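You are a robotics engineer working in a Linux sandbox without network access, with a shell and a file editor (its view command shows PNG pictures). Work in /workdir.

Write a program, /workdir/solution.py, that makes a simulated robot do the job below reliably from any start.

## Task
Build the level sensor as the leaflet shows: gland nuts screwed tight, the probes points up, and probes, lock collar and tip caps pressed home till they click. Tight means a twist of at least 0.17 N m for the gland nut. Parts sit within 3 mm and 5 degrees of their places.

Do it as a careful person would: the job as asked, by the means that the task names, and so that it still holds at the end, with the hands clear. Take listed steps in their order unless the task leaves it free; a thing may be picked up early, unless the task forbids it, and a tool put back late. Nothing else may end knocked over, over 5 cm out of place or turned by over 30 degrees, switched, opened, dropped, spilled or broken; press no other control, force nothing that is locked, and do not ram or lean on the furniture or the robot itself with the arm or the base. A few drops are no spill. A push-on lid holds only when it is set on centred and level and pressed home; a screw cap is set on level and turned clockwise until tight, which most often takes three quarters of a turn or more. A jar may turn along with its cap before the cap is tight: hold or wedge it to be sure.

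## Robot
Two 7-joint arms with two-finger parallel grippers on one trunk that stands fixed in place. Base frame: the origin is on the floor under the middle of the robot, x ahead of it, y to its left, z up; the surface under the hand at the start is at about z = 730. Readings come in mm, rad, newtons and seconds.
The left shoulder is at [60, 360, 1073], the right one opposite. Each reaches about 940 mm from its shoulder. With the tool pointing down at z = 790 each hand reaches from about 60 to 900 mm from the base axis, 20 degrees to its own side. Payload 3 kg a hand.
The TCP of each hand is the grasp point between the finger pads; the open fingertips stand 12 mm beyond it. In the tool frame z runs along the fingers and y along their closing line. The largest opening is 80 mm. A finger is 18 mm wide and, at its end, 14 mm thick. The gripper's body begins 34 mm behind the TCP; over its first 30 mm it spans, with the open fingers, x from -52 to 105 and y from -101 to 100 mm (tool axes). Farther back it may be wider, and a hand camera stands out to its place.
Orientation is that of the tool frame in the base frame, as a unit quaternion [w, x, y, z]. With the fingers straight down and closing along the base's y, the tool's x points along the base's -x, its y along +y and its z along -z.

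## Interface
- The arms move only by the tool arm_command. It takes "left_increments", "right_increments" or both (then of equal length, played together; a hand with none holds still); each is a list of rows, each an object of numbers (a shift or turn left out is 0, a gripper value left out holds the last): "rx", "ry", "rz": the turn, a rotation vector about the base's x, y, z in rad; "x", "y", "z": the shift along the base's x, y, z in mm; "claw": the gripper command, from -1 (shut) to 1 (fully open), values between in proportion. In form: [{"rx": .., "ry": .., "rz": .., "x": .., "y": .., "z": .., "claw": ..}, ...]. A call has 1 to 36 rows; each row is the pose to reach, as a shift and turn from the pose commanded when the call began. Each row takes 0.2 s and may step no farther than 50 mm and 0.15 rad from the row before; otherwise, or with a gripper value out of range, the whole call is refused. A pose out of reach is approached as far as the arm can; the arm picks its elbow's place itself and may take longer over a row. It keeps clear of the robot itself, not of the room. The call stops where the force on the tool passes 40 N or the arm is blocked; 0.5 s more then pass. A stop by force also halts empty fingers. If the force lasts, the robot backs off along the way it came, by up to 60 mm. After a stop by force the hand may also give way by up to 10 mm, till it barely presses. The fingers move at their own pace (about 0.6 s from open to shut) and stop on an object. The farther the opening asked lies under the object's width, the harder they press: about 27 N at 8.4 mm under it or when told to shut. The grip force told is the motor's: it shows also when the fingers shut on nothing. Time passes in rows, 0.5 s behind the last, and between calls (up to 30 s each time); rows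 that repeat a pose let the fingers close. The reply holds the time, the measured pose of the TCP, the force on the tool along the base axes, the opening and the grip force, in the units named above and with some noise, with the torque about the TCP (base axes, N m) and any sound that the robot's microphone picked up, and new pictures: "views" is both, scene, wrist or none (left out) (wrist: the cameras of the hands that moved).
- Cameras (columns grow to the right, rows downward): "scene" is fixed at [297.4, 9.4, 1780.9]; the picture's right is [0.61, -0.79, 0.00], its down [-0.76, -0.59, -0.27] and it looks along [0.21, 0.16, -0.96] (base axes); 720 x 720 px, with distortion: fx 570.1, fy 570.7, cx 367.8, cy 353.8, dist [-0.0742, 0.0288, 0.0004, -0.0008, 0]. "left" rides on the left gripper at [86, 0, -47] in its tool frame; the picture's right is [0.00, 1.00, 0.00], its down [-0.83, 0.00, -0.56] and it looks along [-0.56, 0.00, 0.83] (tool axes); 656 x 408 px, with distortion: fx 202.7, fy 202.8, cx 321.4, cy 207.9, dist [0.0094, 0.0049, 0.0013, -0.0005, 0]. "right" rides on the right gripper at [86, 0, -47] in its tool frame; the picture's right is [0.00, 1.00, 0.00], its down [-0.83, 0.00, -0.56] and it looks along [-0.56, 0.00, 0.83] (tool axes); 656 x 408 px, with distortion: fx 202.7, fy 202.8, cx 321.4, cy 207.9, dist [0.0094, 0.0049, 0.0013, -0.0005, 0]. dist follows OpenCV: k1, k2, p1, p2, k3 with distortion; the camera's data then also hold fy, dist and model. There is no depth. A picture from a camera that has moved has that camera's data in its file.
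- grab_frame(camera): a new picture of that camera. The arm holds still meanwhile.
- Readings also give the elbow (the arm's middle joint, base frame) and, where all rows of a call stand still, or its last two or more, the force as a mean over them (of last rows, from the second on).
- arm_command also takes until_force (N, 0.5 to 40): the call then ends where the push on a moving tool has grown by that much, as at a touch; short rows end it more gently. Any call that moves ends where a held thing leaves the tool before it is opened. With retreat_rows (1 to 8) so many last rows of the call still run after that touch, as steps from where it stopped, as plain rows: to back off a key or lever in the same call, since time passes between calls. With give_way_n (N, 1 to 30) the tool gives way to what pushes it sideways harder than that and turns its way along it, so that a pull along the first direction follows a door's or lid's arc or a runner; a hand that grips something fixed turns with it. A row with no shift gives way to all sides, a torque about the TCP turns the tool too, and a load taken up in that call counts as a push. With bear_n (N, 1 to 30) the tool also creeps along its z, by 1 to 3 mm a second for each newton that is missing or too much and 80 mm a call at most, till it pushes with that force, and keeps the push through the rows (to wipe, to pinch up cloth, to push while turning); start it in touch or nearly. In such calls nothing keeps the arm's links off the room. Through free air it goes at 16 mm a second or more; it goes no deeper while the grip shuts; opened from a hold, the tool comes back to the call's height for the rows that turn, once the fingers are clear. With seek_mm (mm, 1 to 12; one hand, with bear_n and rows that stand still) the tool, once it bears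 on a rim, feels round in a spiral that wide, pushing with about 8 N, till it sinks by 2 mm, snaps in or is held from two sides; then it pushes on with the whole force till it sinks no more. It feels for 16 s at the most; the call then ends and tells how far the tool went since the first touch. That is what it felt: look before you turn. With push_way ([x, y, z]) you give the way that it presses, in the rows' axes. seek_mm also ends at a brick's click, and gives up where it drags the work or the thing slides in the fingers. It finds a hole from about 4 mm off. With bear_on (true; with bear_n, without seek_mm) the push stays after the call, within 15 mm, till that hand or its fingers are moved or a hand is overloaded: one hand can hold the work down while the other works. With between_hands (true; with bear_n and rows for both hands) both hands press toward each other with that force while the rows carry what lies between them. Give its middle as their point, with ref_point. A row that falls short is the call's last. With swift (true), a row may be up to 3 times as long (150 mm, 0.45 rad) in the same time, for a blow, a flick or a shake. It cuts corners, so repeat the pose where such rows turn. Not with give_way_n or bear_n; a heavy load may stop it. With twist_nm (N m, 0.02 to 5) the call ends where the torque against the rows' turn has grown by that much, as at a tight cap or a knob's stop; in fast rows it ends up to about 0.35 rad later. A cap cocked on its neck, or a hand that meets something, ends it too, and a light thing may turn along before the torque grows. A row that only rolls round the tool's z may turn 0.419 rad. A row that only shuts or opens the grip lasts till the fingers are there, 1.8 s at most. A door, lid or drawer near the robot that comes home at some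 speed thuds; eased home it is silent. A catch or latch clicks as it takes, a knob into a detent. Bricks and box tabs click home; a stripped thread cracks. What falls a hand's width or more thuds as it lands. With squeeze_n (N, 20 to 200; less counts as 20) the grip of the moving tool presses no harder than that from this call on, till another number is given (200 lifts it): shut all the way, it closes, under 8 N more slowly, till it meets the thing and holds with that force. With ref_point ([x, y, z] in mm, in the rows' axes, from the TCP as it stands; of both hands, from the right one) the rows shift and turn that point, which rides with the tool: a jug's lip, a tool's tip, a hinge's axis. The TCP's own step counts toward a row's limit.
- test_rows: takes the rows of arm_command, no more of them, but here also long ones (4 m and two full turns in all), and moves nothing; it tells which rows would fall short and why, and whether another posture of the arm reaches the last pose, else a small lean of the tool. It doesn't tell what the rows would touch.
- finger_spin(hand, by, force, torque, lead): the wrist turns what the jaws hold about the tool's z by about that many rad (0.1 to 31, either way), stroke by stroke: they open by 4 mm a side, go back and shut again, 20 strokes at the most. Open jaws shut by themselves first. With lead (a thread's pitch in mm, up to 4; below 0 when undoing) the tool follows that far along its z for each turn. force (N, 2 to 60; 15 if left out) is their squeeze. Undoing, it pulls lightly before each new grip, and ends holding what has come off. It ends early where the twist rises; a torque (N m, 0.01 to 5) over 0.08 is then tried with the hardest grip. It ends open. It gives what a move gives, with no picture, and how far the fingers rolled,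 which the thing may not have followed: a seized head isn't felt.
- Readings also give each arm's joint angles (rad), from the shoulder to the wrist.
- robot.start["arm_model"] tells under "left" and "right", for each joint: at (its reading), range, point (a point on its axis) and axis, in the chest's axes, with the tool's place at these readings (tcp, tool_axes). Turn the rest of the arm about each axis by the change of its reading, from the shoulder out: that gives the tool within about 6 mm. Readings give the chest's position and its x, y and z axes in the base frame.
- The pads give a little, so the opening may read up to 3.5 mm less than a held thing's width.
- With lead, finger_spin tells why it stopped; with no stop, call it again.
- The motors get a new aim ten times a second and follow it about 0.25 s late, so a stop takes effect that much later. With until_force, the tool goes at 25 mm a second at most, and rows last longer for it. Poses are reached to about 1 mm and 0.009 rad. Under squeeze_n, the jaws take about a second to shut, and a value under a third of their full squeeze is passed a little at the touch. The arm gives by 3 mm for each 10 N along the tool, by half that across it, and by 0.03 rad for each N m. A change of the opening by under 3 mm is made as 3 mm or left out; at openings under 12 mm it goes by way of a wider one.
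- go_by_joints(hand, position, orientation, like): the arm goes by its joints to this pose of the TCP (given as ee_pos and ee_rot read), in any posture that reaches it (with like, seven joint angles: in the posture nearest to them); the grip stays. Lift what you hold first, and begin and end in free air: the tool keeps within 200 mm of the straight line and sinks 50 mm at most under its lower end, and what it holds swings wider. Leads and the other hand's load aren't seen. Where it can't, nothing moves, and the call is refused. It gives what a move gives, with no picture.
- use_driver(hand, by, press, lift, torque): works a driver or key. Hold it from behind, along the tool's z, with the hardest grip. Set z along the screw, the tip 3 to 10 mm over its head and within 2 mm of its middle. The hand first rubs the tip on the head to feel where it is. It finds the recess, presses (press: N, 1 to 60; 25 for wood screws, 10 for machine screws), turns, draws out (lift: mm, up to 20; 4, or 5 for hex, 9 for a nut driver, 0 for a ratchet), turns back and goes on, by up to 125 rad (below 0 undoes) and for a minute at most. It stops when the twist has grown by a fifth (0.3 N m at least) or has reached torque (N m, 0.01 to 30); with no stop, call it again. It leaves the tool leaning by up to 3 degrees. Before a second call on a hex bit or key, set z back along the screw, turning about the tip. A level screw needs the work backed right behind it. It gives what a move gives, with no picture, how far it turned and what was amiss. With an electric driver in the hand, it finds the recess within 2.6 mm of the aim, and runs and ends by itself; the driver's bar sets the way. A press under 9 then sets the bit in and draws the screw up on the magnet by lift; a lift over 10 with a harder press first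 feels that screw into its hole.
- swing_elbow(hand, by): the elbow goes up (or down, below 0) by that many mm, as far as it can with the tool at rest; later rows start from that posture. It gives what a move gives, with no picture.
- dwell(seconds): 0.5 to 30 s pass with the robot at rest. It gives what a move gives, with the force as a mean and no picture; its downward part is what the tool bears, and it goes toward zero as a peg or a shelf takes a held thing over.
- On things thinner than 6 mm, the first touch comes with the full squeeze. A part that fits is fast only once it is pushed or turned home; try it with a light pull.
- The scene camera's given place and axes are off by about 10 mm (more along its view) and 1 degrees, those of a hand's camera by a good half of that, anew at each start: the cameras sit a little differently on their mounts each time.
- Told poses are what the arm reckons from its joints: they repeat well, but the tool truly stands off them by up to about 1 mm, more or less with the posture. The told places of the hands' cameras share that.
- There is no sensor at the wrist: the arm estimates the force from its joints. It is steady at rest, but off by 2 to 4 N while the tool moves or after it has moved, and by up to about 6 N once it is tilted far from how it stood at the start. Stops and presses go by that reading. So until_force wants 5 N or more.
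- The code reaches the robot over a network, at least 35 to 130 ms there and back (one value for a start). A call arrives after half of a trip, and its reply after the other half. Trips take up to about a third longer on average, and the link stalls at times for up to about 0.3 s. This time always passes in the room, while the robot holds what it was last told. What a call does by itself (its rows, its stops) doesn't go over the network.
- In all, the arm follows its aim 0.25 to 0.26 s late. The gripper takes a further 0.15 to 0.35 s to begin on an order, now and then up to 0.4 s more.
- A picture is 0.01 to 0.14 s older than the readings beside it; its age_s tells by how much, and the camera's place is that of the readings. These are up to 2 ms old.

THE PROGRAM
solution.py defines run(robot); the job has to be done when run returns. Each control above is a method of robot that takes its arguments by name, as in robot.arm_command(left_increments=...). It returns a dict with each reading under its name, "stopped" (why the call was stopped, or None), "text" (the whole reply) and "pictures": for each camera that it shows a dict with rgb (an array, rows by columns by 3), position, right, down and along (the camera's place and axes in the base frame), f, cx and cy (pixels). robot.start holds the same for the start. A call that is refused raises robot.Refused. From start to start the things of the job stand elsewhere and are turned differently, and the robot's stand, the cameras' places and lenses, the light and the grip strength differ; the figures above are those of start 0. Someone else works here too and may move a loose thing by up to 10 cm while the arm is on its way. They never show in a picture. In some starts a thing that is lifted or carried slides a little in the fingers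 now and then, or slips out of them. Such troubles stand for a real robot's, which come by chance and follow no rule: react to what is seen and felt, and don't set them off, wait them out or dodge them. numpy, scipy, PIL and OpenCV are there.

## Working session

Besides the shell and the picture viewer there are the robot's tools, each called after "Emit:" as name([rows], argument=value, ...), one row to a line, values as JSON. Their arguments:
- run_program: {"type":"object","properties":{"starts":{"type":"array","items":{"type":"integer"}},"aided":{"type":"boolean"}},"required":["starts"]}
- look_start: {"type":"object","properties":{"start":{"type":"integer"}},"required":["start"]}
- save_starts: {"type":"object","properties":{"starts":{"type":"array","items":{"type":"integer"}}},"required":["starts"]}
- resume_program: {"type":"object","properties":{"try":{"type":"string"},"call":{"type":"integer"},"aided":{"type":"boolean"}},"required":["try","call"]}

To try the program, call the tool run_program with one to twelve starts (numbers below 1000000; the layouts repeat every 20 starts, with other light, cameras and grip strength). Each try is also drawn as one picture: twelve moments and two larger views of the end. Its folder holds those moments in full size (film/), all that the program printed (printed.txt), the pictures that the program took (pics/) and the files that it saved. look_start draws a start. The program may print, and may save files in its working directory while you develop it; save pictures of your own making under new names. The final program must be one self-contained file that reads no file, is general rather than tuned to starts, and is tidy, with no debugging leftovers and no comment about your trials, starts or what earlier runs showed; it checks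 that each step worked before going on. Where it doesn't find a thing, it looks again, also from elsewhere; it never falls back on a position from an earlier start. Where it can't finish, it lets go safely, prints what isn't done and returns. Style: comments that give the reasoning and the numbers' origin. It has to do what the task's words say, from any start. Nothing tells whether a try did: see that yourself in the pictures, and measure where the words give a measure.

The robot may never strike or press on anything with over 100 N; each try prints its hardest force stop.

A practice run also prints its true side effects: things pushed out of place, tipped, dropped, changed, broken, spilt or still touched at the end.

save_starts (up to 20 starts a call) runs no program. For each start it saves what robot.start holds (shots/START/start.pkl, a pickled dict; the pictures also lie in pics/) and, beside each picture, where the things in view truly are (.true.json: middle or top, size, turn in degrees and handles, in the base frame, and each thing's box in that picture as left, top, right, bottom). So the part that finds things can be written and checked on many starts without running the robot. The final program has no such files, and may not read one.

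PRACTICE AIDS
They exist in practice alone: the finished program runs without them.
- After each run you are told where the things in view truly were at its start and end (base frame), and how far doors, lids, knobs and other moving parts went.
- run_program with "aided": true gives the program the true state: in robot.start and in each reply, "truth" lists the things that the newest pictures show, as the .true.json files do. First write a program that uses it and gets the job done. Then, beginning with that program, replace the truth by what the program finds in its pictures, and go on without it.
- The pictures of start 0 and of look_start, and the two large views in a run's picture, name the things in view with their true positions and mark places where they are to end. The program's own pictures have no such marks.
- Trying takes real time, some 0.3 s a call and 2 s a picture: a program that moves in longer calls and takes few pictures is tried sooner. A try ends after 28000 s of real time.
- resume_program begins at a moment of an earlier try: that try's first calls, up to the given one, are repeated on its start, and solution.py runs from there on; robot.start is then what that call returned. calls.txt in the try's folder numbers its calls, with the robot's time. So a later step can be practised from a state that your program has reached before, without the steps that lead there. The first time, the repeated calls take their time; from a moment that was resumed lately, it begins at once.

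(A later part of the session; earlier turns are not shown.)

```bash
cd /workdir && ls runs | tail -20 && wc -l src/*.py
```

```text
024_start75
024_start76
024_start78
024_start79
024_start81
024_start83
024_start90
024_start97
026_start48
026_start50
026_start52
026_start55
026_start80
026_start82
026_start84
026_start85
026_start86
026_start87
026_start96
026_start99
     9 src/00_head.py
   124 src/10_geometry.py
   247 src/20_sight.py
   155 src/30_things.py
   332 src/40_scene.py
   324 src/50_hand.py
   243 src/60_survey.py
   105 src/65_work.py
    91 src/68_holds.py
   569 src/70_job.py
  2199 total
```

```bash
cd /workdir && python tmp/build.py 17 "{'*':0.12,'probe':0.2,'head':0.05}" 1 && cat tmp/build.py && ls runs | sed 's/.*start//' | sort -n | uniq | tr '\n' ' '
```

```text
2344 lines
smoke ok
# build.py [limit [drop-dict [most [statefile]]]]
import glob,sys
s=''.join(open(f).read() for f in sorted(glob.glob('/workdir/src/*.py')))
a=sys.argv[1:]+[None]*4
if a[0]: s+=open('/workdir/tmp/devtail.py').read()+'_LIMIT = %s\n_DROP = %s\n_MOST = %s\n_STATE = %r\n_SEED = 0\n'%(a[0],a[1] or '{}',a[2] or 1,a[3])
open('/workdir/solution.py','w').write(s); compile(s,'s','exec'); print(len(s.split('\n')),'lines')
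# smoke test: import, and run as far as the first picture
import os,pickle,runpy,tempfile
os.chdir(tempfile.mkdtemp())
class Stop(BaseException): pass
class R:
    class Refused(Exception): pass
    start=pickle.load(open('/workdir/shots/0/start.pkl','rb'))
    def test_rows(s,**k): return {'text':''}
    def arm_command(s,**k): raise Stop
    grab_frame=arm_command
try: runpy.run_path('/workdir/solution.py')['run'](R())
except Stop: print('smoke ok')
0 1 20 21 22 23 24 25 26 27 28 29 30 31 32 33 34 35 36 37 38 39 40 41 42 43 44 45 46 47 48 49 50 51 52 53 54 55 56 57 58 59 60 61 62 63 64 65 66 67 68 69 70 71 72 73 74 75 76 77 78 79 80 81 82 83 84 85 86 87 90 96 97 99 
```

Emit:
run_program(starts=[88,89,91,92,93,94,95,98,203,205,217,219], aided=true)

```text
start 88: the program ran to its end; ended at 2134 s after 1278 calls; force stops 0; side effects: none; picture: runs/027_start88/film.png
truly, at the start (base frame, mm): sensor head middle [704.0, 289.0, 762.0], turned -144.0 degrees; flange gasket middle [593.0, 565.0, 753.0], turned -90.0 degrees; mounting plate middle [665.0, 565.0, 753.0], turned -90.0 degrees; yellow sleeve middle [745.0, -90.0, 800.0], turned -90.0 degrees; red sleeve middle [745.0, -145.0, 800.0], turned -90.0 degrees; green sleeve middle [745.0, -35.0, 800.0], turned -90.0 degrees; spacer bar middle [675.0, -15.0, 755.0], turned -90.0 degrees; gland nut middle [562.0, 82.0, 743.0], turned 33.0 degrees; ground probe middle [739.0, 650.0, 842.0], turned -90.0 degrees; tip cap middle [557.0, -82.0, 745.0], turned -140.0 degrees; gland nut middle [623.0, 94.0, 739.0], turned -60.0 degrees; ground probe middle [739.0, 600.0, 842.0], turned -90.0 degrees; tip cap middle [628.0, -37.0, 745.0], turned 119.0 degrees; gland nut middle [514.0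, -45.0, 743.0], turned -162.0 degrees; ground probe middle [739.0, 550.0, 842.0], turned -90.0 degrees; tip cap middle [806.0, -52.0, 736.0], turned 6.0 degrees
truly, at the end (base frame, mm): sensor head middle [565.0, 193.0, 762.0], turned -180.0 degrees; mounting plate middle [575.0, 192.0, 780.0], turned 0.0 degrees; yellow sleeve middle [621.0, 193.0, 862.0], turned -83.0 degrees; red sleeve middle [575.0, 193.0, 862.0], turned 114.0 degrees; green sleeve middle [529.0, 193.0, 862.0], turned -38.0 degrees; spacer bar middle [575.0, 193.0, 927.0], turned 0.0 degrees; gland nut middle [621.0, 193.0, 792.0], turned -28.0 degrees; ground probe middle [621.0, 193.0, 865.0], turned -167.0 degrees; tip cap middle [575.0, 193.0, 960.0], turned -105.0 degrees; gland nut middle [529.0, 193.0, 792.0], turned -83.0 degrees; tip cap middle [529.0, 193.0, 960.0], turned 135.0 degrees; gland nut middle [575.0, 193.0, 792.0], turned -40.0 degrees; ground probe middle [529.0, 193.0, 865.0], turned -150.0 degrees; tip cap middle [621.0, 193.0, 960.0], turned 78.0 degrees; lock collar middle [575.0, 193.0, 938.0], turned 7.0 degrees
Trying again: the leaflet is not in sight.
Trying again: the gasket slipped out of the fingers.
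Trying again: the gland nut is not where it was.
Trying again: the gland nut is no longer where it was.
Trying again: the yellow sleeve is no longer where it was.
Trying again: the red sleeve slipped out of the fingers.
Trying again: the tip cap slipped out of the fingers.
Trying again: the left arm found no way to where it has to go.
The level sensor is built.

start 89: the program ran to its end; ended at 1831 s after 1064 calls; force stops 2, the hardest at 40 N; side effects: none; picture: runs/027_start89/film.png
truly, at the start (base frame, mm): sensor head middle [528.0, 227.0, 762.0], turned -152.0 degrees; flange gasket middle [435.0, 566.0, 753.0], turned -92.0 degrees; mounting plate middle [507.0, 564.0, 753.0], turned -92.0 degrees; yellow sleeve middle [595.0, -90.0, 800.0], turned -90.0 degrees; red sleeve middle [595.0, -145.0, 800.0], turned -90.0 degrees; green sleeve middle [595.0, -35.0, 800.0], turned -90.0 degrees; spacer bar middle [525.0, -15.0, 755.0], turned -90.0 degrees; gland nut middle [374.0, 82.0, 742.0], turned -153.0 degrees; ground probe middle [585.0, 647.0, 842.0], turned -92.0 degrees; tip cap middle [564.0, -110.0, 745.0], turned 178.0 degrees; gland nut middle [376.0, -24.0, 748.0], turned 136.0 degrees; ground probe middle [583.0, 597.0, 842.0], turned -92.0 degrees; tip cap middle [455.0, -186.0, 736.0], turned -91.0 degrees; gland nut middle [508.0, -143.0, 748.0], turned 17.0 degrees; ground probe middle [582.0, 547.0, 842.0], turned -92.0 degrees; tip cap middle [489.0, -64.0, 745.0], turned 94.0 degrees
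truly, at the end (base frame, mm): sensor head middle [417.0, 214.0, 762.0], turned 178.0 degrees; flange gasket middle [426.0, 214.0, 776.0], turned -2.0 degrees; mounting plate middle [426.0, 214.0, 780.0], turned -1.0 degrees; yellow sleeve middle [472.0, 212.0, 862.0], turned -42.0 degrees; red sleeve middle [426.0, 214.0, 862.0], turned -33.0 degrees; green sleeve middle [381.0, 216.0, 862.0], turned -23.0 degrees; spacer bar middle [427.0, 214.0, 927.0], turned -2.0 degrees; gland nut middle [380.0, 216.0, 792.0], turned 55.0 degrees; ground probe middle [426.0, 214.0, 865.0], turned -165.0 degrees; tip cap middle [472.0, 212.0, 960.0], turned -32.0 degrees; gland nut middle [426.0, 214.0, 792.0], turned 145.0 degrees; ground probe middle [380.0, 216.0, 865.0], turned -165.0 degrees; tip cap middle [426.0, 214.0, 960.0], turned -172.0 degrees; gland nut middle [472.0, 212.0, 792.0], turned 93.0 degrees; ground probe middle [472.0, 212.0, 865.0], turned -89.0 degrees; tip cap middle [380.0, 216.0, 960.0], turned -150.0 degrees
Trying again: the gasket did not go in.
Trying again: the probe slipped out of the fingers.
Trying again: the fingers did not shut on the probe.
The level sensor is built.

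start 91: the program ran to its end; ended at 1827 s after 1165 calls; force stops 6, the hardest at 58 N; side effects: none; picture: runs/027_start91/film.png
truly, at the start (base frame, mm): sensor head middle [639.0, 162.0, 762.0], turned -38.0 degrees; flange gasket middle [493.0, 515.0, 753.0], turned -90.0 degrees; mounting plate middle [565.0, 515.0, 753.0], turned -90.0 degrees; yellow sleeve middle [645.0, -140.0, 800.0], turned -90.0 degrees; red sleeve middle [645.0, -195.0, 800.0], turned -90.0 degrees; green sleeve middle [645.0, -85.0, 800.0], turned -90.0 degrees; spacer bar middle [575.0, -65.0, 755.0], turned -90.0 degrees; gland nut middle [506.0, -7.0, 748.0], turned -38.0 degrees; ground probe middle [639.0, 600.0, 842.0], turned -90.0 degrees; tip cap middle [535.0, -153.0, 745.0], turned -30.0 degrees; gland nut middle [446.0, -34.0, 748.0], turned 112.0 degrees; ground probe middle [639.0, 550.0, 842.0], turned -90.0 degrees; tip cap middle [384.0, -176.0, 736.0], turned 162.0 degrees; gland nut middle [695.0, -161.0, 744.0], turned -21.0 degrees; ground probe middle [639.0, 500.0, 842.0], turned -90.0 degrees; tip cap middle [622.0, -252.0, 736.0], turned 153.0 degrees
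truly, at the end (base frame, mm): sensor head middle [482.0, 175.0, 762.0], turned 0.0 degrees; flange gasket middle [472.0, 175.0, 776.0], turned 0.0 degrees; mounting plate middle [472.0, 175.0, 780.0], turned -1.0 degrees; yellow sleeve middle [645.0, -140.0, 800.0], turned -90.0 degrees; red sleeve middle [645.0, -195.0, 800.0], turned -90.0 degrees; green sleeve middle [645.0, -85.0, 800.0], turned -90.0 degrees; spacer bar middle [575.0, -65.0, 755.0], turned -90.0 degrees; gland nut middle [519.0, 174.0, 792.0], turned -18.0 degrees; ground probe middle [473.0, 175.0, 865.0], turned 15.0 degrees; tip cap middle [535.0, -153.0, 745.0], turned -30.0 degrees; gland nut middle [473.0, 175.0, 792.0], turned 159.0 degrees; ground probe middle [690.0, 303.0, 732.0], turned 180.0 degrees; tip cap middle [384.0, -176.0, 736.0], turned 162.0 degrees; gland nut middle [427.0, 175.0, 792.0], turned -73.0 degrees; ground probe middle [518.0, 174.0, 865.0], turned -162.0 degrees; tip cap middle [622.0, -252.0, 736.0], turned 153.0 degrees
Trying again: the probe slipped out of the fingers.
Trying again: the left arm was stopped: stopped in row 8 (left hand): the force on the tool passed its limit at 58 N (the readings are from after the stop); the commanded pose is now the measured one.
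Trying again: the probe is not where it was.
Trying again: the left arm was stopped: stopped in row 9 (left hand): the force on the tool passed its limit at 46 N (the readings are from after the stop); the commanded pose is now the measured one.
Trying again: the probe is not where it was.
Trying again: the left arm was stopped: stopped in row 9 (left hand): the force on the tool passed its limit at 56 N (the readings are from after the stop); the commanded pose is now the measured one.
Trying again: the probe is not where it was.
Trying again: the left arm was stopped: stopped in row 9 (left hand): the force on the tool passed its limit at 43 N (the readings are from after the stop); the commanded pose is now the measured one.
Trying again: the probe is not where it was.
Trying again: the left arm was stopped: stopped in row 9 (left hand): the force on the tool passed its limit at 47 N (the readings are from after the stop); the commanded pose is now the measured one.
Trying again: the probe is not where it was.
Trying again: the left arm was stopped: stopped in row 9 (left hand): the force on the tool passed its limit at 55 N (the readings are from after the stop); the commanded pose is now the measured one.
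Trying again: the fingers did not shut on the probe.
Trying again: the probe in the middle did not click.
Trying again: the probe in the middle did not click.
Trying again: the probe in the middle did not click.
Trying again: the probe is not where it was.
Trying again: the left arm found no way to where it has to go.
Not done: probe in the middle; probe on the outer stud; yellow sleeve on the outer stud; red sleeve in the middle; green sleeve at the cable gland; spacer bar; lock collar in the middle; tip cap at the cable gland; tip cap in the middle; tip cap on the outer stud.

start 92: the program ran to its end; ended at 2187 s after 1332 calls; force stops 0; side effects: none; picture: runs/027_start92/film.png
truly, at the start (base frame, mm): sensor head middle [572.0, 372.0, 762.0], turned -57.0 degrees; flange gasket middle [443.0, 615.0, 753.0], turned -90.0 degrees; mounting plate middle [515.0, 615.0, 753.0], turned -90.0 degrees; yellow sleeve middle [595.0, -40.0, 800.0], turned -90.0 degrees; red sleeve middle [595.0, -95.0, 800.0], turned -90.0 degrees; green sleeve middle [595.0, 15.0, 800.0], turned -90.0 degrees; spacer bar middle [525.0, 35.0, 755.0], turned -90.0 degrees; gland nut middle [402.0, 129.0, 744.0], turned 145.0 degrees; ground probe middle [590.0, 700.0, 842.0], turned -90.0 degrees; tip cap middle [495.0, -47.0, 745.0], turned -15.0 degrees; gland nut middle [452.0, 143.0, 739.0], turned -135.0 degrees; ground probe middle [590.0, 650.0, 842.0], turned -90.0 degrees; tip cap middle [387.0, -57.0, 745.0], turned -30.0 degrees; gland nut middle [644.0, -126.0, 744.0], turned -166.0 degrees; ground probe middle [590.0, 600.0, 842.0], turned -90.0 degrees; tip cap middle [645.0, -76.0, 736.0], turned 24.0 degrees
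truly, at the end (base frame, mm): sensor head middle [427.0, 245.0, 762.0], turned 0.0 degrees; flange gasket middle [417.0, 246.0, 776.0], turned 0.0 degrees; mounting plate middle [418.0, 246.0, 780.0], turned 179.0 degrees; yellow sleeve middle [372.0, 246.0, 862.0], turned -71.0 degrees; red sleeve middle [418.0, 246.0, 862.0], turned -16.0 degrees; green sleeve middle [463.0, 245.0, 862.0], turned -54.0 degrees; spacer bar middle [418.0, 245.0, 927.0], turned -1.0 degrees; gland nut middle [417.0, 246.0, 792.0], turned 91.0 degrees; tip cap middle [463.0, 245.0, 960.0], turned -40.0 degrees; gland nut middle [463.0, 245.0, 792.0], turned -152.0 degrees; tip cap middle [417.0, 246.0, 960.0], turned -24.0 degrees; gland nut middle [371.0, 246.0, 792.0], turned 137.0 degrees; ground probe middle [464.0, 245.0, 865.0], turned -150.0 degrees; tip cap middle [371.0, 246.0, 960.0], turned -159.0 degrees; lock collar middle [417.0, 246.0, 938.0], turned 8.0 degrees; rod board middle [505.0, 615.0, 751.0], turned -90.0 degrees
Trying again: the gasket slipped out of the fingers.
Trying again: the gland nut slipped out of the fingers.
Trying again: the left arm was stopped: stopped in row 1 (left hand): the held thing left the tool; the commanded pose is now the measured one.
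Trying again: the probe slipped out of the fingers.
Trying again: the green sleeve slipped out of the fingers.
Trying again: the tip cap slipped out of the fingers.
Trying again: the tip cap slipped out of the fingers.
Trying again: the tip cap was hard to get at.
Trying again: the tip cap was hard to get at.
The level sensor is built.

start 93: the program ran to its end; ended at 2056 s after 1312 calls; force stops 0; side effects: none; picture: runs/027_start93/film.png
truly, at the start (base frame, mm): sensor head middle [515.0, 194.0, 762.0], turned 3.0 degrees; flange gasket middle [393.0, 515.0, 753.0], turned -90.0 degrees; mounting plate middle [465.0, 515.0, 753.0], turned -90.0 degrees; yellow sleeve middle [545.0, -140.0, 800.0], turned -90.0 degrees; red sleeve middle [545.0, -195.0, 800.0], turned -90.0 degrees; green sleeve middle [545.0, -85.0, 800.0], turned -90.0 degrees; spacer bar middle [475.0, -65.0, 755.0], turned -90.0 degrees; gland nut middle [421.0, -81.0, 748.0], turned 0.0 degrees; ground probe middle [539.0, 600.0, 842.0], turned -90.0 degrees; tip cap middle [414.0, -162.0, 745.0], turned 80.0 degrees; gland nut middle [434.0, -10.0, 748.0], turned 9.0 degrees; ground probe middle [539.0, 550.0, 842.0], turned -90.0 degrees; tip cap middle [443.0, -239.0, 740.0], turned -91.0 degrees; gland nut middle [339.0, -199.0, 748.0], turned 150.0 degrees; ground probe middle [539.0, 500.0, 842.0], turned -90.0 degrees; tip cap middle [604.0, -112.0, 736.0], turned -9.0 degrees
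truly, at the end (base frame, mm): sensor head middle [428.0, 174.0, 762.0], turned 0.0 degrees; flange gasket middle [419.0, 173.0, 776.0], turned 0.0 degrees; mounting plate middle [418.0, 174.0, 780.0], turned 1.0 degrees; yellow sleeve middle [372.0, 174.0, 862.0], turned -37.0 degrees; red sleeve middle [419.0, 174.0, 862.0], turned -32.0 degrees; green sleeve middle [465.0, 174.0, 862.0], turned -49.0 degrees; spacer bar middle [419.0, 174.0, 927.0], turned 0.0 degrees; gland nut middle [419.0, 174.0, 792.0], turned -52.0 degrees; ground probe middle [373.0, 174.0, 865.0], turned 103.0 degrees; tip cap middle [465.0, 174.0, 960.0], turned -78.0 degrees; gland nut middle [465.0, 174.0, 792.0], turned -49.0 degrees; tip cap middle [373.0, 174.0, 960.0], turned -102.0 degrees; gland nut middle [373.0, 174.0, 792.0], turned -165.0 degrees; ground probe middle [465.0, 174.0, 865.0], turned -151.0 degrees; tip cap middle [419.0, 174.0, 960.0], turned -93.0 degrees; lock collar middle [419.0, 174.0, 938.0], turned 55.0 degrees
Trying again: the gland nut slipped out of the fingers.
Trying again: the probe slipped out of the fingers.
Trying again: the green sleeve slipped out of the fingers.
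Trying again: the tip cap slipped out of the fingers.
Trying again: the tip cap slipped out of the fingers.
Trying again: the tip cap was hard to get at.
Trying again: the tip cap slipped out of the fingers.
The level sensor is built.

start 94: the program ran to its end; ended at 1990 s after 1251 calls; force stops 0; side effects: none; picture: runs/027_start94/film.png
truly, at the start (base frame, mm): sensor head middle [699.0, 207.0, 762.0], turned -169.0 degrees; flange gasket middle [549.0, 471.0, 753.0], turned -92.0 degrees; mounting plate middle [621.0, 468.0, 753.0], turned -92.0 degrees; yellow sleeve middle [695.0, -190.0, 800.0], turned -90.0 degrees; red sleeve middle [695.0, -245.0, 800.0], turned -90.0 degrees; green sleeve middle [695.0, -135.0, 800.0], turned -90.0 degrees; spacer bar middle [625.0, -115.0, 755.0], turned -90.0 degrees; gland nut middle [525.0, -97.0, 748.0], turned 25.0 degrees; ground probe middle [699.0, 550.0, 842.0], turned -92.0 degrees; tip cap middle [601.0, -192.0, 745.0], turned 17.0 degrees; gland nut middle [545.0, -18.0, 743.0], turned -140.0 degrees; ground probe middle [697.0, 500.0, 842.0], turned -92.0 degrees; tip cap middle [457.0, -204.0, 736.0], turned -176.0 degrees; gland nut middle [690.0, -292.0, 743.0], turned -15.0 degrees; ground probe middle [695.0, 451.0, 842.0], turned -92.0 degrees; tip cap middle [636.0, -278.0, 745.0], turned 108.0 degrees
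truly, at the end (base frame, mm): sensor head middle [510.0, 138.0, 762.0], turned 179.0 degrees; flange gasket middle [519.0, 138.0, 776.0], turned 0.0 degrees; mounting plate middle [519.0, 137.0, 780.0], turned 0.0 degrees; yellow sleeve middle [565.0, 137.0, 862.0], turned -81.0 degrees; red sleeve middle [519.0, 138.0, 862.0], turned -17.0 degrees; green sleeve middle [473.0, 138.0, 862.0], turned -33.0 degrees; spacer bar middle [519.0, 138.0, 927.0], turned -1.0 degrees; gland nut middle [473.0, 138.0, 792.0], turned -6.0 degrees; ground probe middle [519.0, 138.0, 865.0], turned -140.0 degrees; tip cap middle [473.0, 138.0, 960.0], turned -119.0 degrees; gland nut middle [565.0, 137.0, 792.0], turned 166.0 degrees; ground probe middle [473.0, 138.0, 865.0], turned -136.0 degrees; tip cap middle [519.0, 138.0, 960.0], turned -28.0 degrees; gland nut middle [519.0, 138.0, 792.0], turned 3.0 degrees; ground probe middle [565.0, 137.0, 865.0], turned 103.0 degrees; tip cap middle [565.0, 137.0, 960.0], turned -39.0 degrees
Trying again: the gland nut slipped out of the fingers.
Trying again: the probe slipped out of the fingers.
Trying again: the probe hangs askew in the fingers.
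Trying again: the red sleeve slipped out of the fingers.
Trying again: the tip cap at the cable gland did not click.
Trying again: the tip cap is no longer where it was.
The level sensor is built.

start 95: the program ran to its end; ended at 2250 s after 1446 calls; force stops 0; side effects: none; picture: runs/027_start95/film.png
truly, at the start (base frame, mm): sensor head middle [648.0, 229.0, 762.0], turned 40.0 degrees; flange gasket middle [543.0, 465.0, 753.0], turned -90.0 degrees; mounting plate middle [615.0, 465.0, 753.0], turned -90.0 degrees; yellow sleeve middle [695.0, -190.0, 800.0], turned -90.0 degrees; red sleeve middle [695.0, -245.0, 800.0], turned -90.0 degrees; green sleeve middle [695.0, -135.0, 800.0], turned -90.0 degrees; spacer bar middle [625.0, -115.0, 755.0], turned -90.0 degrees; gland nut middle [456.0, -41.0, 739.0], turned 98.0 degrees; ground probe middle [689.0, 550.0, 842.0], turned -90.0 degrees; tip cap middle [589.0, -217.0, 745.0], turned 17.0 degrees; gland nut middle [734.0, -134.0, 748.0], turned 23.0 degrees; ground probe middle [689.0, 500.0, 842.0], turned -90.0 degrees; tip cap middle [754.0, -208.0, 736.0], turned 13.0 degrees; gland nut middle [491.0, -173.0, 748.0], turned -15.0 degrees; ground probe middle [689.0, 450.0, 842.0], turned -90.0 degrees; tip cap middle [622.0, -235.0, 745.0], turned -56.0 degrees
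truly, at the end (base frame, mm): sensor head middle [530.0, 138.0, 762.0], turned -1.0 degrees; flange gasket middle [521.0, 138.0, 776.0], turned 0.0 degrees; mounting plate middle [521.0, 138.0, 780.0], turned 0.0 degrees; yellow sleeve middle [474.0, 138.0, 862.0], turned -49.0 degrees; red sleeve middle [520.0, 138.0, 862.0], turned 73.0 degrees; green sleeve middle [567.0, 137.0, 862.0], turned -23.0 degrees; spacer bar middle [520.0, 138.0, 927.0], turned -1.0 degrees; gland nut middle [520.0, 138.0, 792.0], turned 178.0 degrees; ground probe middle [474.0, 139.0, 865.0], turned -162.0 degrees; tip cap middle [566.0, 138.0, 960.0], turned -102.0 degrees; gland nut middle [474.0, 139.0, 792.0], turned 113.0 degrees; tip cap middle [474.0, 139.0, 960.0], turned -20.0 degrees; gland nut middle [566.0, 138.0, 792.0], turned 10.0 degrees; ground probe middle [566.0, 137.0, 865.0], turned 73.0 degrees; tip cap middle [520.0, 138.0, 960.0], turned 137.0 degrees; lock collar middle [520.0, 138.0, 938.0], turned -84.0 degrees
Trying again: the gland nut slipped out of the fingers.
Trying again: the gland nut was hard to get at.
Trying again: the green sleeve slipped out of the fingers.
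Trying again: the gland nut slipped out of the fingers.
Trying again: the probe slipped out of the fingers.
Trying again: the red sleeve slipped out of the fingers.
Trying again: the red sleeve slipped out of the fingers.
Trying again: the tip cap slipped out of the fingers.
Trying again: the tip cap is no longer where it was.
Trying again: the tip cap slipped out of the fingers.
The level sensor is built.

start 98: the program ran to its end; ended at 2054 s after 1095 calls; force stops 0; side effects: none; picture: runs/027_start98/film.png
truly, at the start (base frame, mm): sensor head middle [625.0, 140.0, 762.0], turned 25.0 degrees; flange gasket middle [543.0, 515.0, 753.0], turned -90.0 degrees; mounting plate middle [615.0, 515.0, 753.0], turned -90.0 degrees; yellow sleeve middle [695.0, -140.0, 800.0], turned -90.0 degrees; red sleeve middle [695.0, -195.0, 800.0], turned -90.0 degrees; green sleeve middle [695.0, -85.0, 800.0], turned -90.0 degrees; spacer bar middle [625.0, -65.0, 755.0], turned -90.0 degrees; gland nut middle [744.0, 14.0, 744.0], turned -176.0 degrees; ground probe middle [690.0, 600.0, 842.0], turned -90.0 degrees; tip cap middle [527.0, -152.0, 745.0], turned 168.0 degrees; gland nut middle [563.0, 15.0, 748.0], turned 119.0 degrees; ground probe middle [689.0, 550.0, 842.0], turned -90.0 degrees; tip cap middle [492.0, -214.0, 745.0], turned 10.0 degrees; gland nut middle [502.0, -94.0, 748.0], turned -70.0 degrees; ground probe middle [690.0, 500.0, 842.0], turned -90.0 degrees; tip cap middle [637.0, -239.0, 736.0], turned 97.0 degrees
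truly, at the end (base frame, mm): sensor head middle [474.0, 220.0, 762.0], turned -122.0 degrees; mounting plate middle [478.0, 228.0, 780.0], turned -122.0 degrees; yellow sleeve middle [503.0, 267.0, 862.0], turned -27.0 degrees; red sleeve middle [479.0, 228.0, 862.0], turned -33.0 degrees; green sleeve middle [454.0, 189.0, 862.0], turned -73.0 degrees; spacer bar middle [479.0, 228.0, 927.0], turned -122.0 degrees; gland nut middle [503.0, 267.0, 792.0], turned 93.0 degrees; ground probe middle [503.0, 267.0, 865.0], turned -104.0 degrees; tip cap middle [455.0, 189.0, 960.0], turned 171.0 degrees; gland nut middle [455.0, 189.0, 792.0], turned -162.0 degrees; ground probe middle [479.0, 228.0, 865.0], turned -92.0 degrees; tip cap middle [479.0, 228.0, 960.0], turned -16.0 degrees; gland nut middle [479.0, 228.0, 792.0], turned -62.0 degrees; ground probe middle [455.0, 189.0, 865.0], turned -103.0 degrees; tip cap middle [503.0, 267.0, 960.0], turned -7.0 degrees; lock collar middle [479.0, 228.0, 938.0], turned 77.0 degrees
Trying again: the sensor head slipped out of the fingers.
Trying again: the mounting plate slipped out of the fingers.
Trying again: the fingers met something on their way down to the mounting plate.
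Trying again: the sensor head was not where it had been.
Trying again: the fingers met something on their way down to the mounting plate.
Trying again: the sensor head was not where it had been.
The level sensor is built.

start 203: the program ran to its end; ended at 1556 s after 969 calls; force stops 0; side effects: none; picture: runs/027_start203/film.png
truly, at the start (base frame, mm): sensor head middle [666.0, 179.0, 762.0], turned 1.0 degrees; flange gasket middle [493.0, 465.0, 753.0], turned -90.0 degrees; mounting plate middle [565.0, 465.0, 753.0], turned -90.0 degrees; yellow sleeve middle [639.0, -187.0, 800.0], turned -87.0 degrees; red sleeve middle [642.0, -242.0, 800.0], turned -87.0 degrees; green sleeve middle [637.0, -132.0, 800.0], turned -87.0 degrees; spacer bar middle [566.0, -115.0, 755.0], turned -87.0 degrees; gland nut middle [485.0, -133.0, 748.0], turned -78.0 degrees; ground probe middle [640.0, 550.0, 842.0], turned -90.0 degrees; tip cap middle [673.0, -197.0, 745.0], turned 100.0 degrees; gland nut middle [710.0, -53.0, 739.0], turned 26.0 degrees; ground probe middle [640.0, 500.0, 842.0], turned -90.0 degrees; tip cap middle [395.0, -267.0, 736.0], turned -29.0 degrees; gland nut middle [599.0, -270.0, 748.0], turned -109.0 degrees; ground probe middle [640.0, 450.0, 842.0], turned -90.0 degrees; tip cap middle [406.0, -191.0, 736.0], turned 179.0 degrees
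truly, at the end (base frame, mm): sensor head middle [481.0, 107.0, 762.0], turned 0.0 degrees; flange gasket middle [471.0, 107.0, 776.0], turned 0.0 degrees; mounting plate middle [470.0, 108.0, 780.0], turned 0.0 degrees; yellow sleeve middle [425.0, 108.0, 862.0], turned -18.0 degrees; red sleeve middle [471.0, 107.0, 862.0], turned 65.0 degrees; green sleeve middle [517.0, 107.0, 862.0], turned -27.0 degrees; spacer bar middle [471.0, 108.0, 927.0], turned 0.0 degrees; gland nut middle [517.0, 107.0, 792.0], turned -117.0 degrees; ground probe middle [425.0, 108.0, 865.0], turned -162.0 degrees; tip cap middle [517.0, 107.0, 960.0], turned 16.0 degrees; gland nut middle [471.0, 107.0, 792.0], turned 45.0 degrees; ground probe middle [471.0, 108.0, 865.0], turned -138.0 degrees; gland nut middle [425.0, 107.0, 792.0], turned -82.0 degrees; ground probe middle [517.0, 108.0, 865.0], turned -161.0 degrees; tip cap middle [425.0, 107.0, 960.0], turned -147.0 degrees; lock collar middle [471.0, 107.0, 938.0], turned 52.0 degrees
Trying again: the gland nut slipped out of the fingers.
Trying again: the spacer bar slipped out of the fingers.
The level sensor is built.

start 205: the program ran to its end; ended at 1990 s after 1275 calls; force stops 2, the hardest at 40 N; side effects: none; picture: runs/027_start205/film.png
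truly, at the start (base frame, mm): sensor head middle [632.0, 216.0, 762.0], turned 162.0 degrees; flange gasket middle [543.0, 565.0, 753.0], turned -90.0 degrees; mounting plate middle [615.0, 565.0, 753.0], turned -90.0 degrees; yellow sleeve middle [695.0, -90.0, 800.0], turned -90.0 degrees; red sleeve middle [695.0, -145.0, 800.0], turned -90.0 degrees; green sleeve middle [695.0, -35.0, 800.0], turned -90.0 degrees; spacer bar middle [625.0, -15.0, 755.0], turned -90.0 degrees; gland nut middle [759.0, 3.0, 739.0], turned 49.0 degrees; ground probe middle [689.0, 650.0, 842.0], turned -90.0 degrees; tip cap middle [533.0, -115.0, 750.0], turned -90.0 degrees; gland nut middle [575.0, 18.0, 748.0], turned 45.0 degrees; ground probe middle [689.0, 600.0, 842.0], turned -90.0 degrees; tip cap middle [634.0, -157.0, 745.0], turned -90.0 degrees; gland nut middle [487.0, -143.0, 748.0], turned -5.0 degrees; ground probe middle [689.0, 550.0, 842.0], turned -90.0 degrees; tip cap middle [486.0, -56.0, 745.0], turned 92.0 degrees
truly, at the end (base frame, mm): sensor head middle [516.0, 139.0, 762.0], turned -180.0 degrees; flange gasket middle [525.0, 139.0, 776.0], turned 1.0 degrees; mounting plate middle [526.0, 139.0, 780.0], turned 0.0 degrees; yellow sleeve middle [571.0, 139.0, 862.0], turned -98.0 degrees; red sleeve middle [526.0, 139.0, 862.0], turned -40.0 degrees; green sleeve middle [480.0, 139.0, 862.0], turned -49.0 degrees; spacer bar middle [526.0, 139.0, 927.0], turned 1.0 degrees; gland nut middle [572.0, 139.0, 792.0], turned 34.0 degrees; ground probe middle [526.0, 139.0, 865.0], turned -161.0 degrees; tip cap middle [526.0, 139.0, 960.0], turned -67.0 degrees; gland nut middle [480.0, 138.0, 792.0], turned 16.0 degrees; tip cap middle [572.0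, 139.0, 960.0], turned -75.0 degrees; gland nut middle [526.0, 139.0, 792.0], turned 37.0 degrees; ground probe middle [572.0, 139.0, 865.0], turned 105.0 degrees; tip cap middle [480.0, 138.0, 960.0], turned -64.0 degrees; lock collar middle [526.0, 139.0, 938.0], turned 144.0 degrees
Trying again: the gland nut slipped out of the fingers.
Trying again: the gland nut slipped out of the fingers.
Trying again: the probe slipped out of the fingers.
Trying again: the fingers did not shut on the probe.
Trying again: the red sleeve slipped out of the fingers.
Trying again: the spacer bar slipped out of the fingers.
Trying again: the tip cap slipped out of the fingers.
The level sensor is built.

start 217: the program ran to its end; ended at 1611 s after 978 calls; force stops 0; side effects: none; picture: runs/027_start217/film.png
truly, at the start (base frame, mm): sensor head middle [608.0, 250.0, 762.0], turned -146.0 degrees; flange gasket middle [548.0, 575.0, 753.0], turned -95.0 degrees; mounting plate middle [620.0, 569.0, 753.0], turned -95.0 degrees; yellow sleeve middle [695.0, -90.0, 800.0], turned -90.0 degrees; red sleeve middle [695.0, -145.0, 800.0], turned -90.0 degrees; green sleeve middle [695.0, -35.0, 800.0], turned -90.0 degrees; spacer bar middle [625.0, -15.0, 755.0], turned -90.0 degrees; gland nut middle [783.0, 42.0, 739.0], turned -159.0 degrees; ground probe middle [702.0, 646.0, 842.0], turned -95.0 degrees; tip cap middle [533.0, -115.0, 750.0], turned -90.0 degrees; gland nut middle [464.0, 4.0, 743.0], turned 21.0 degrees; ground probe middle [697.0, 596.0, 842.0], turned -95.0 degrees; tip cap middle [654.0, -197.0, 736.0], turned -110.0 degrees; gland nut middle [756.0, -69.0, 742.0], turned -96.0 degrees; ground probe middle [693.0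, 547.0, 842.0], turned -95.0 degrees; tip cap middle [481.0, -74.0, 745.0], turned 100.0 degrees
truly, at the end (base frame, mm): sensor head middle [510.0, 141.0, 762.0], turned 179.0 degrees; mounting plate middle [519.0, 140.0, 780.0], turned -1.0 degrees; yellow sleeve middle [565.0, 140.0, 862.0], turned 72.0 degrees; red sleeve middle [519.0, 141.0, 862.0], turned -32.0 degrees; green sleeve middle [473.0, 142.0, 862.0], turned -38.0 degrees; spacer bar middle [519.0, 141.0, 927.0], turned -1.0 degrees; gland nut middle [473.0, 141.0, 792.0], turned 173.0 degrees; ground probe middle [565.0, 140.0, 865.0], turned -175.0 degrees; tip cap middle [519.0, 140.0, 960.0], turned -112.0 degrees; gland nut middle [565.0, 139.0, 792.0], turned -92.0 degrees; ground probe middle [519.0, 141.0, 865.0], turned -158.0 degrees; tip cap middle [565.0, 139.0, 960.0], turned -143.0 degrees; gland nut middle [519.0, 140.0, 792.0], turned 117.0 degrees; ground probe middle [473.0, 142.0, 865.0], turned -159.0 degrees; tip cap middle [473.0, 141.0, 960.0], turned 168.0 degrees; lock collar middle [519.0, 140.0, 938.0], turned -155.0 degrees
Trying again: the gland nut slipped out of the fingers.
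The level sensor is built.

start 219: the program ran to its end; ended at 2548 s after 1568 calls; force stops 0; side effects: none; picture: runs/027_start219/film.png
truly, at the start (base frame, mm): sensor head middle [618.0, 357.0, 762.0], turned 166.0 degrees; flange gasket middle [485.0, 626.0, 753.0], turned -95.0 degrees; mounting plate middle [557.0, 619.0, 753.0], turned -95.0 degrees; yellow sleeve middle [645.0, -40.0, 800.0], turned -90.0 degrees; red sleeve middle [645.0, -95.0, 800.0], turned -90.0 degrees; green sleeve middle [645.0, 15.0, 800.0], turned -90.0 degrees; spacer bar middle [575.0, 35.0, 755.0], turned -90.0 degrees; gland nut middle [464.0, 64.0, 748.0], turned -4.0 degrees; ground probe middle [639.0, 697.0, 842.0], turned -95.0 degrees; tip cap middle [547.0, -50.0, 745.0], turned -146.0 degrees; gland nut middle [720.0, 102.0, 739.0], turned 111.0 degrees; ground probe middle [634.0, 647.0, 842.0], turned -95.0 degrees; tip cap middle [437.0, -118.0, 745.0], turned -65.0 degrees; gland nut middle [505.0, -84.0, 748.0], turned 67.0 degrees; ground probe middle [630.0, 597.0, 842.0], turned -95.0 degrees; tip cap middle [557.0, -128.0, 745.0], turned 10.0 degrees
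truly, at the end (base frame, mm): sensor head middle [460.0, 191.0, 762.0], turned 175.0 degrees; flange gasket middle [469.0, 191.0, 776.0], turned -5.0 degrees; mounting plate middle [469.0, 190.0, 780.0], turned -5.0 degrees; yellow sleeve middle [515.0, 186.0, 862.0], turned -55.0 degrees; red sleeve middle [469.0, 190.0, 862.0], turned -43.0 degrees; green sleeve middle [423.0, 194.0, 862.0], turned -45.0 degrees; spacer bar middle [469.0, 190.0, 927.0], turned -5.0 degrees; gland nut middle [423.0, 194.0, 792.0], turned -20.0 degrees; ground probe middle [515.0, 186.0, 865.0], turned -170.0 degrees; tip cap middle [423.0, 194.0, 960.0], turned 177.0 degrees; gland nut middle [469.0, 190.0, 792.0], turned 62.0 degrees; tip cap middle [515.0, 186.0, 960.0], turned 124.0 degrees; gland nut middle [515.0, 186.0, 792.0], turned 78.0 degrees; ground probe middle [423.0, 194.0, 865.0], turned 103.0 degrees; tip cap middle [469.0, 190.0, 960.0], turned 103.0 degrees; lock collar middle [469.0, 190.0, 938.0], turned -15.0 degrees
Trying again: the gasket slipped out of the fingers.
Trying again: the mounting plate slipped out of the fingers.
Trying again: the mounting plate slipped out of the fingers.
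Trying again: the probe slipped out of the fingers.
Trying again: the red sleeve slipped out of the fingers.
Trying again: the tip cap slipped out of the fingers.
Trying again: the tip cap is not where it was.
Trying again: a tip cap is nowhere to be seen.
The level sensor is built.
```

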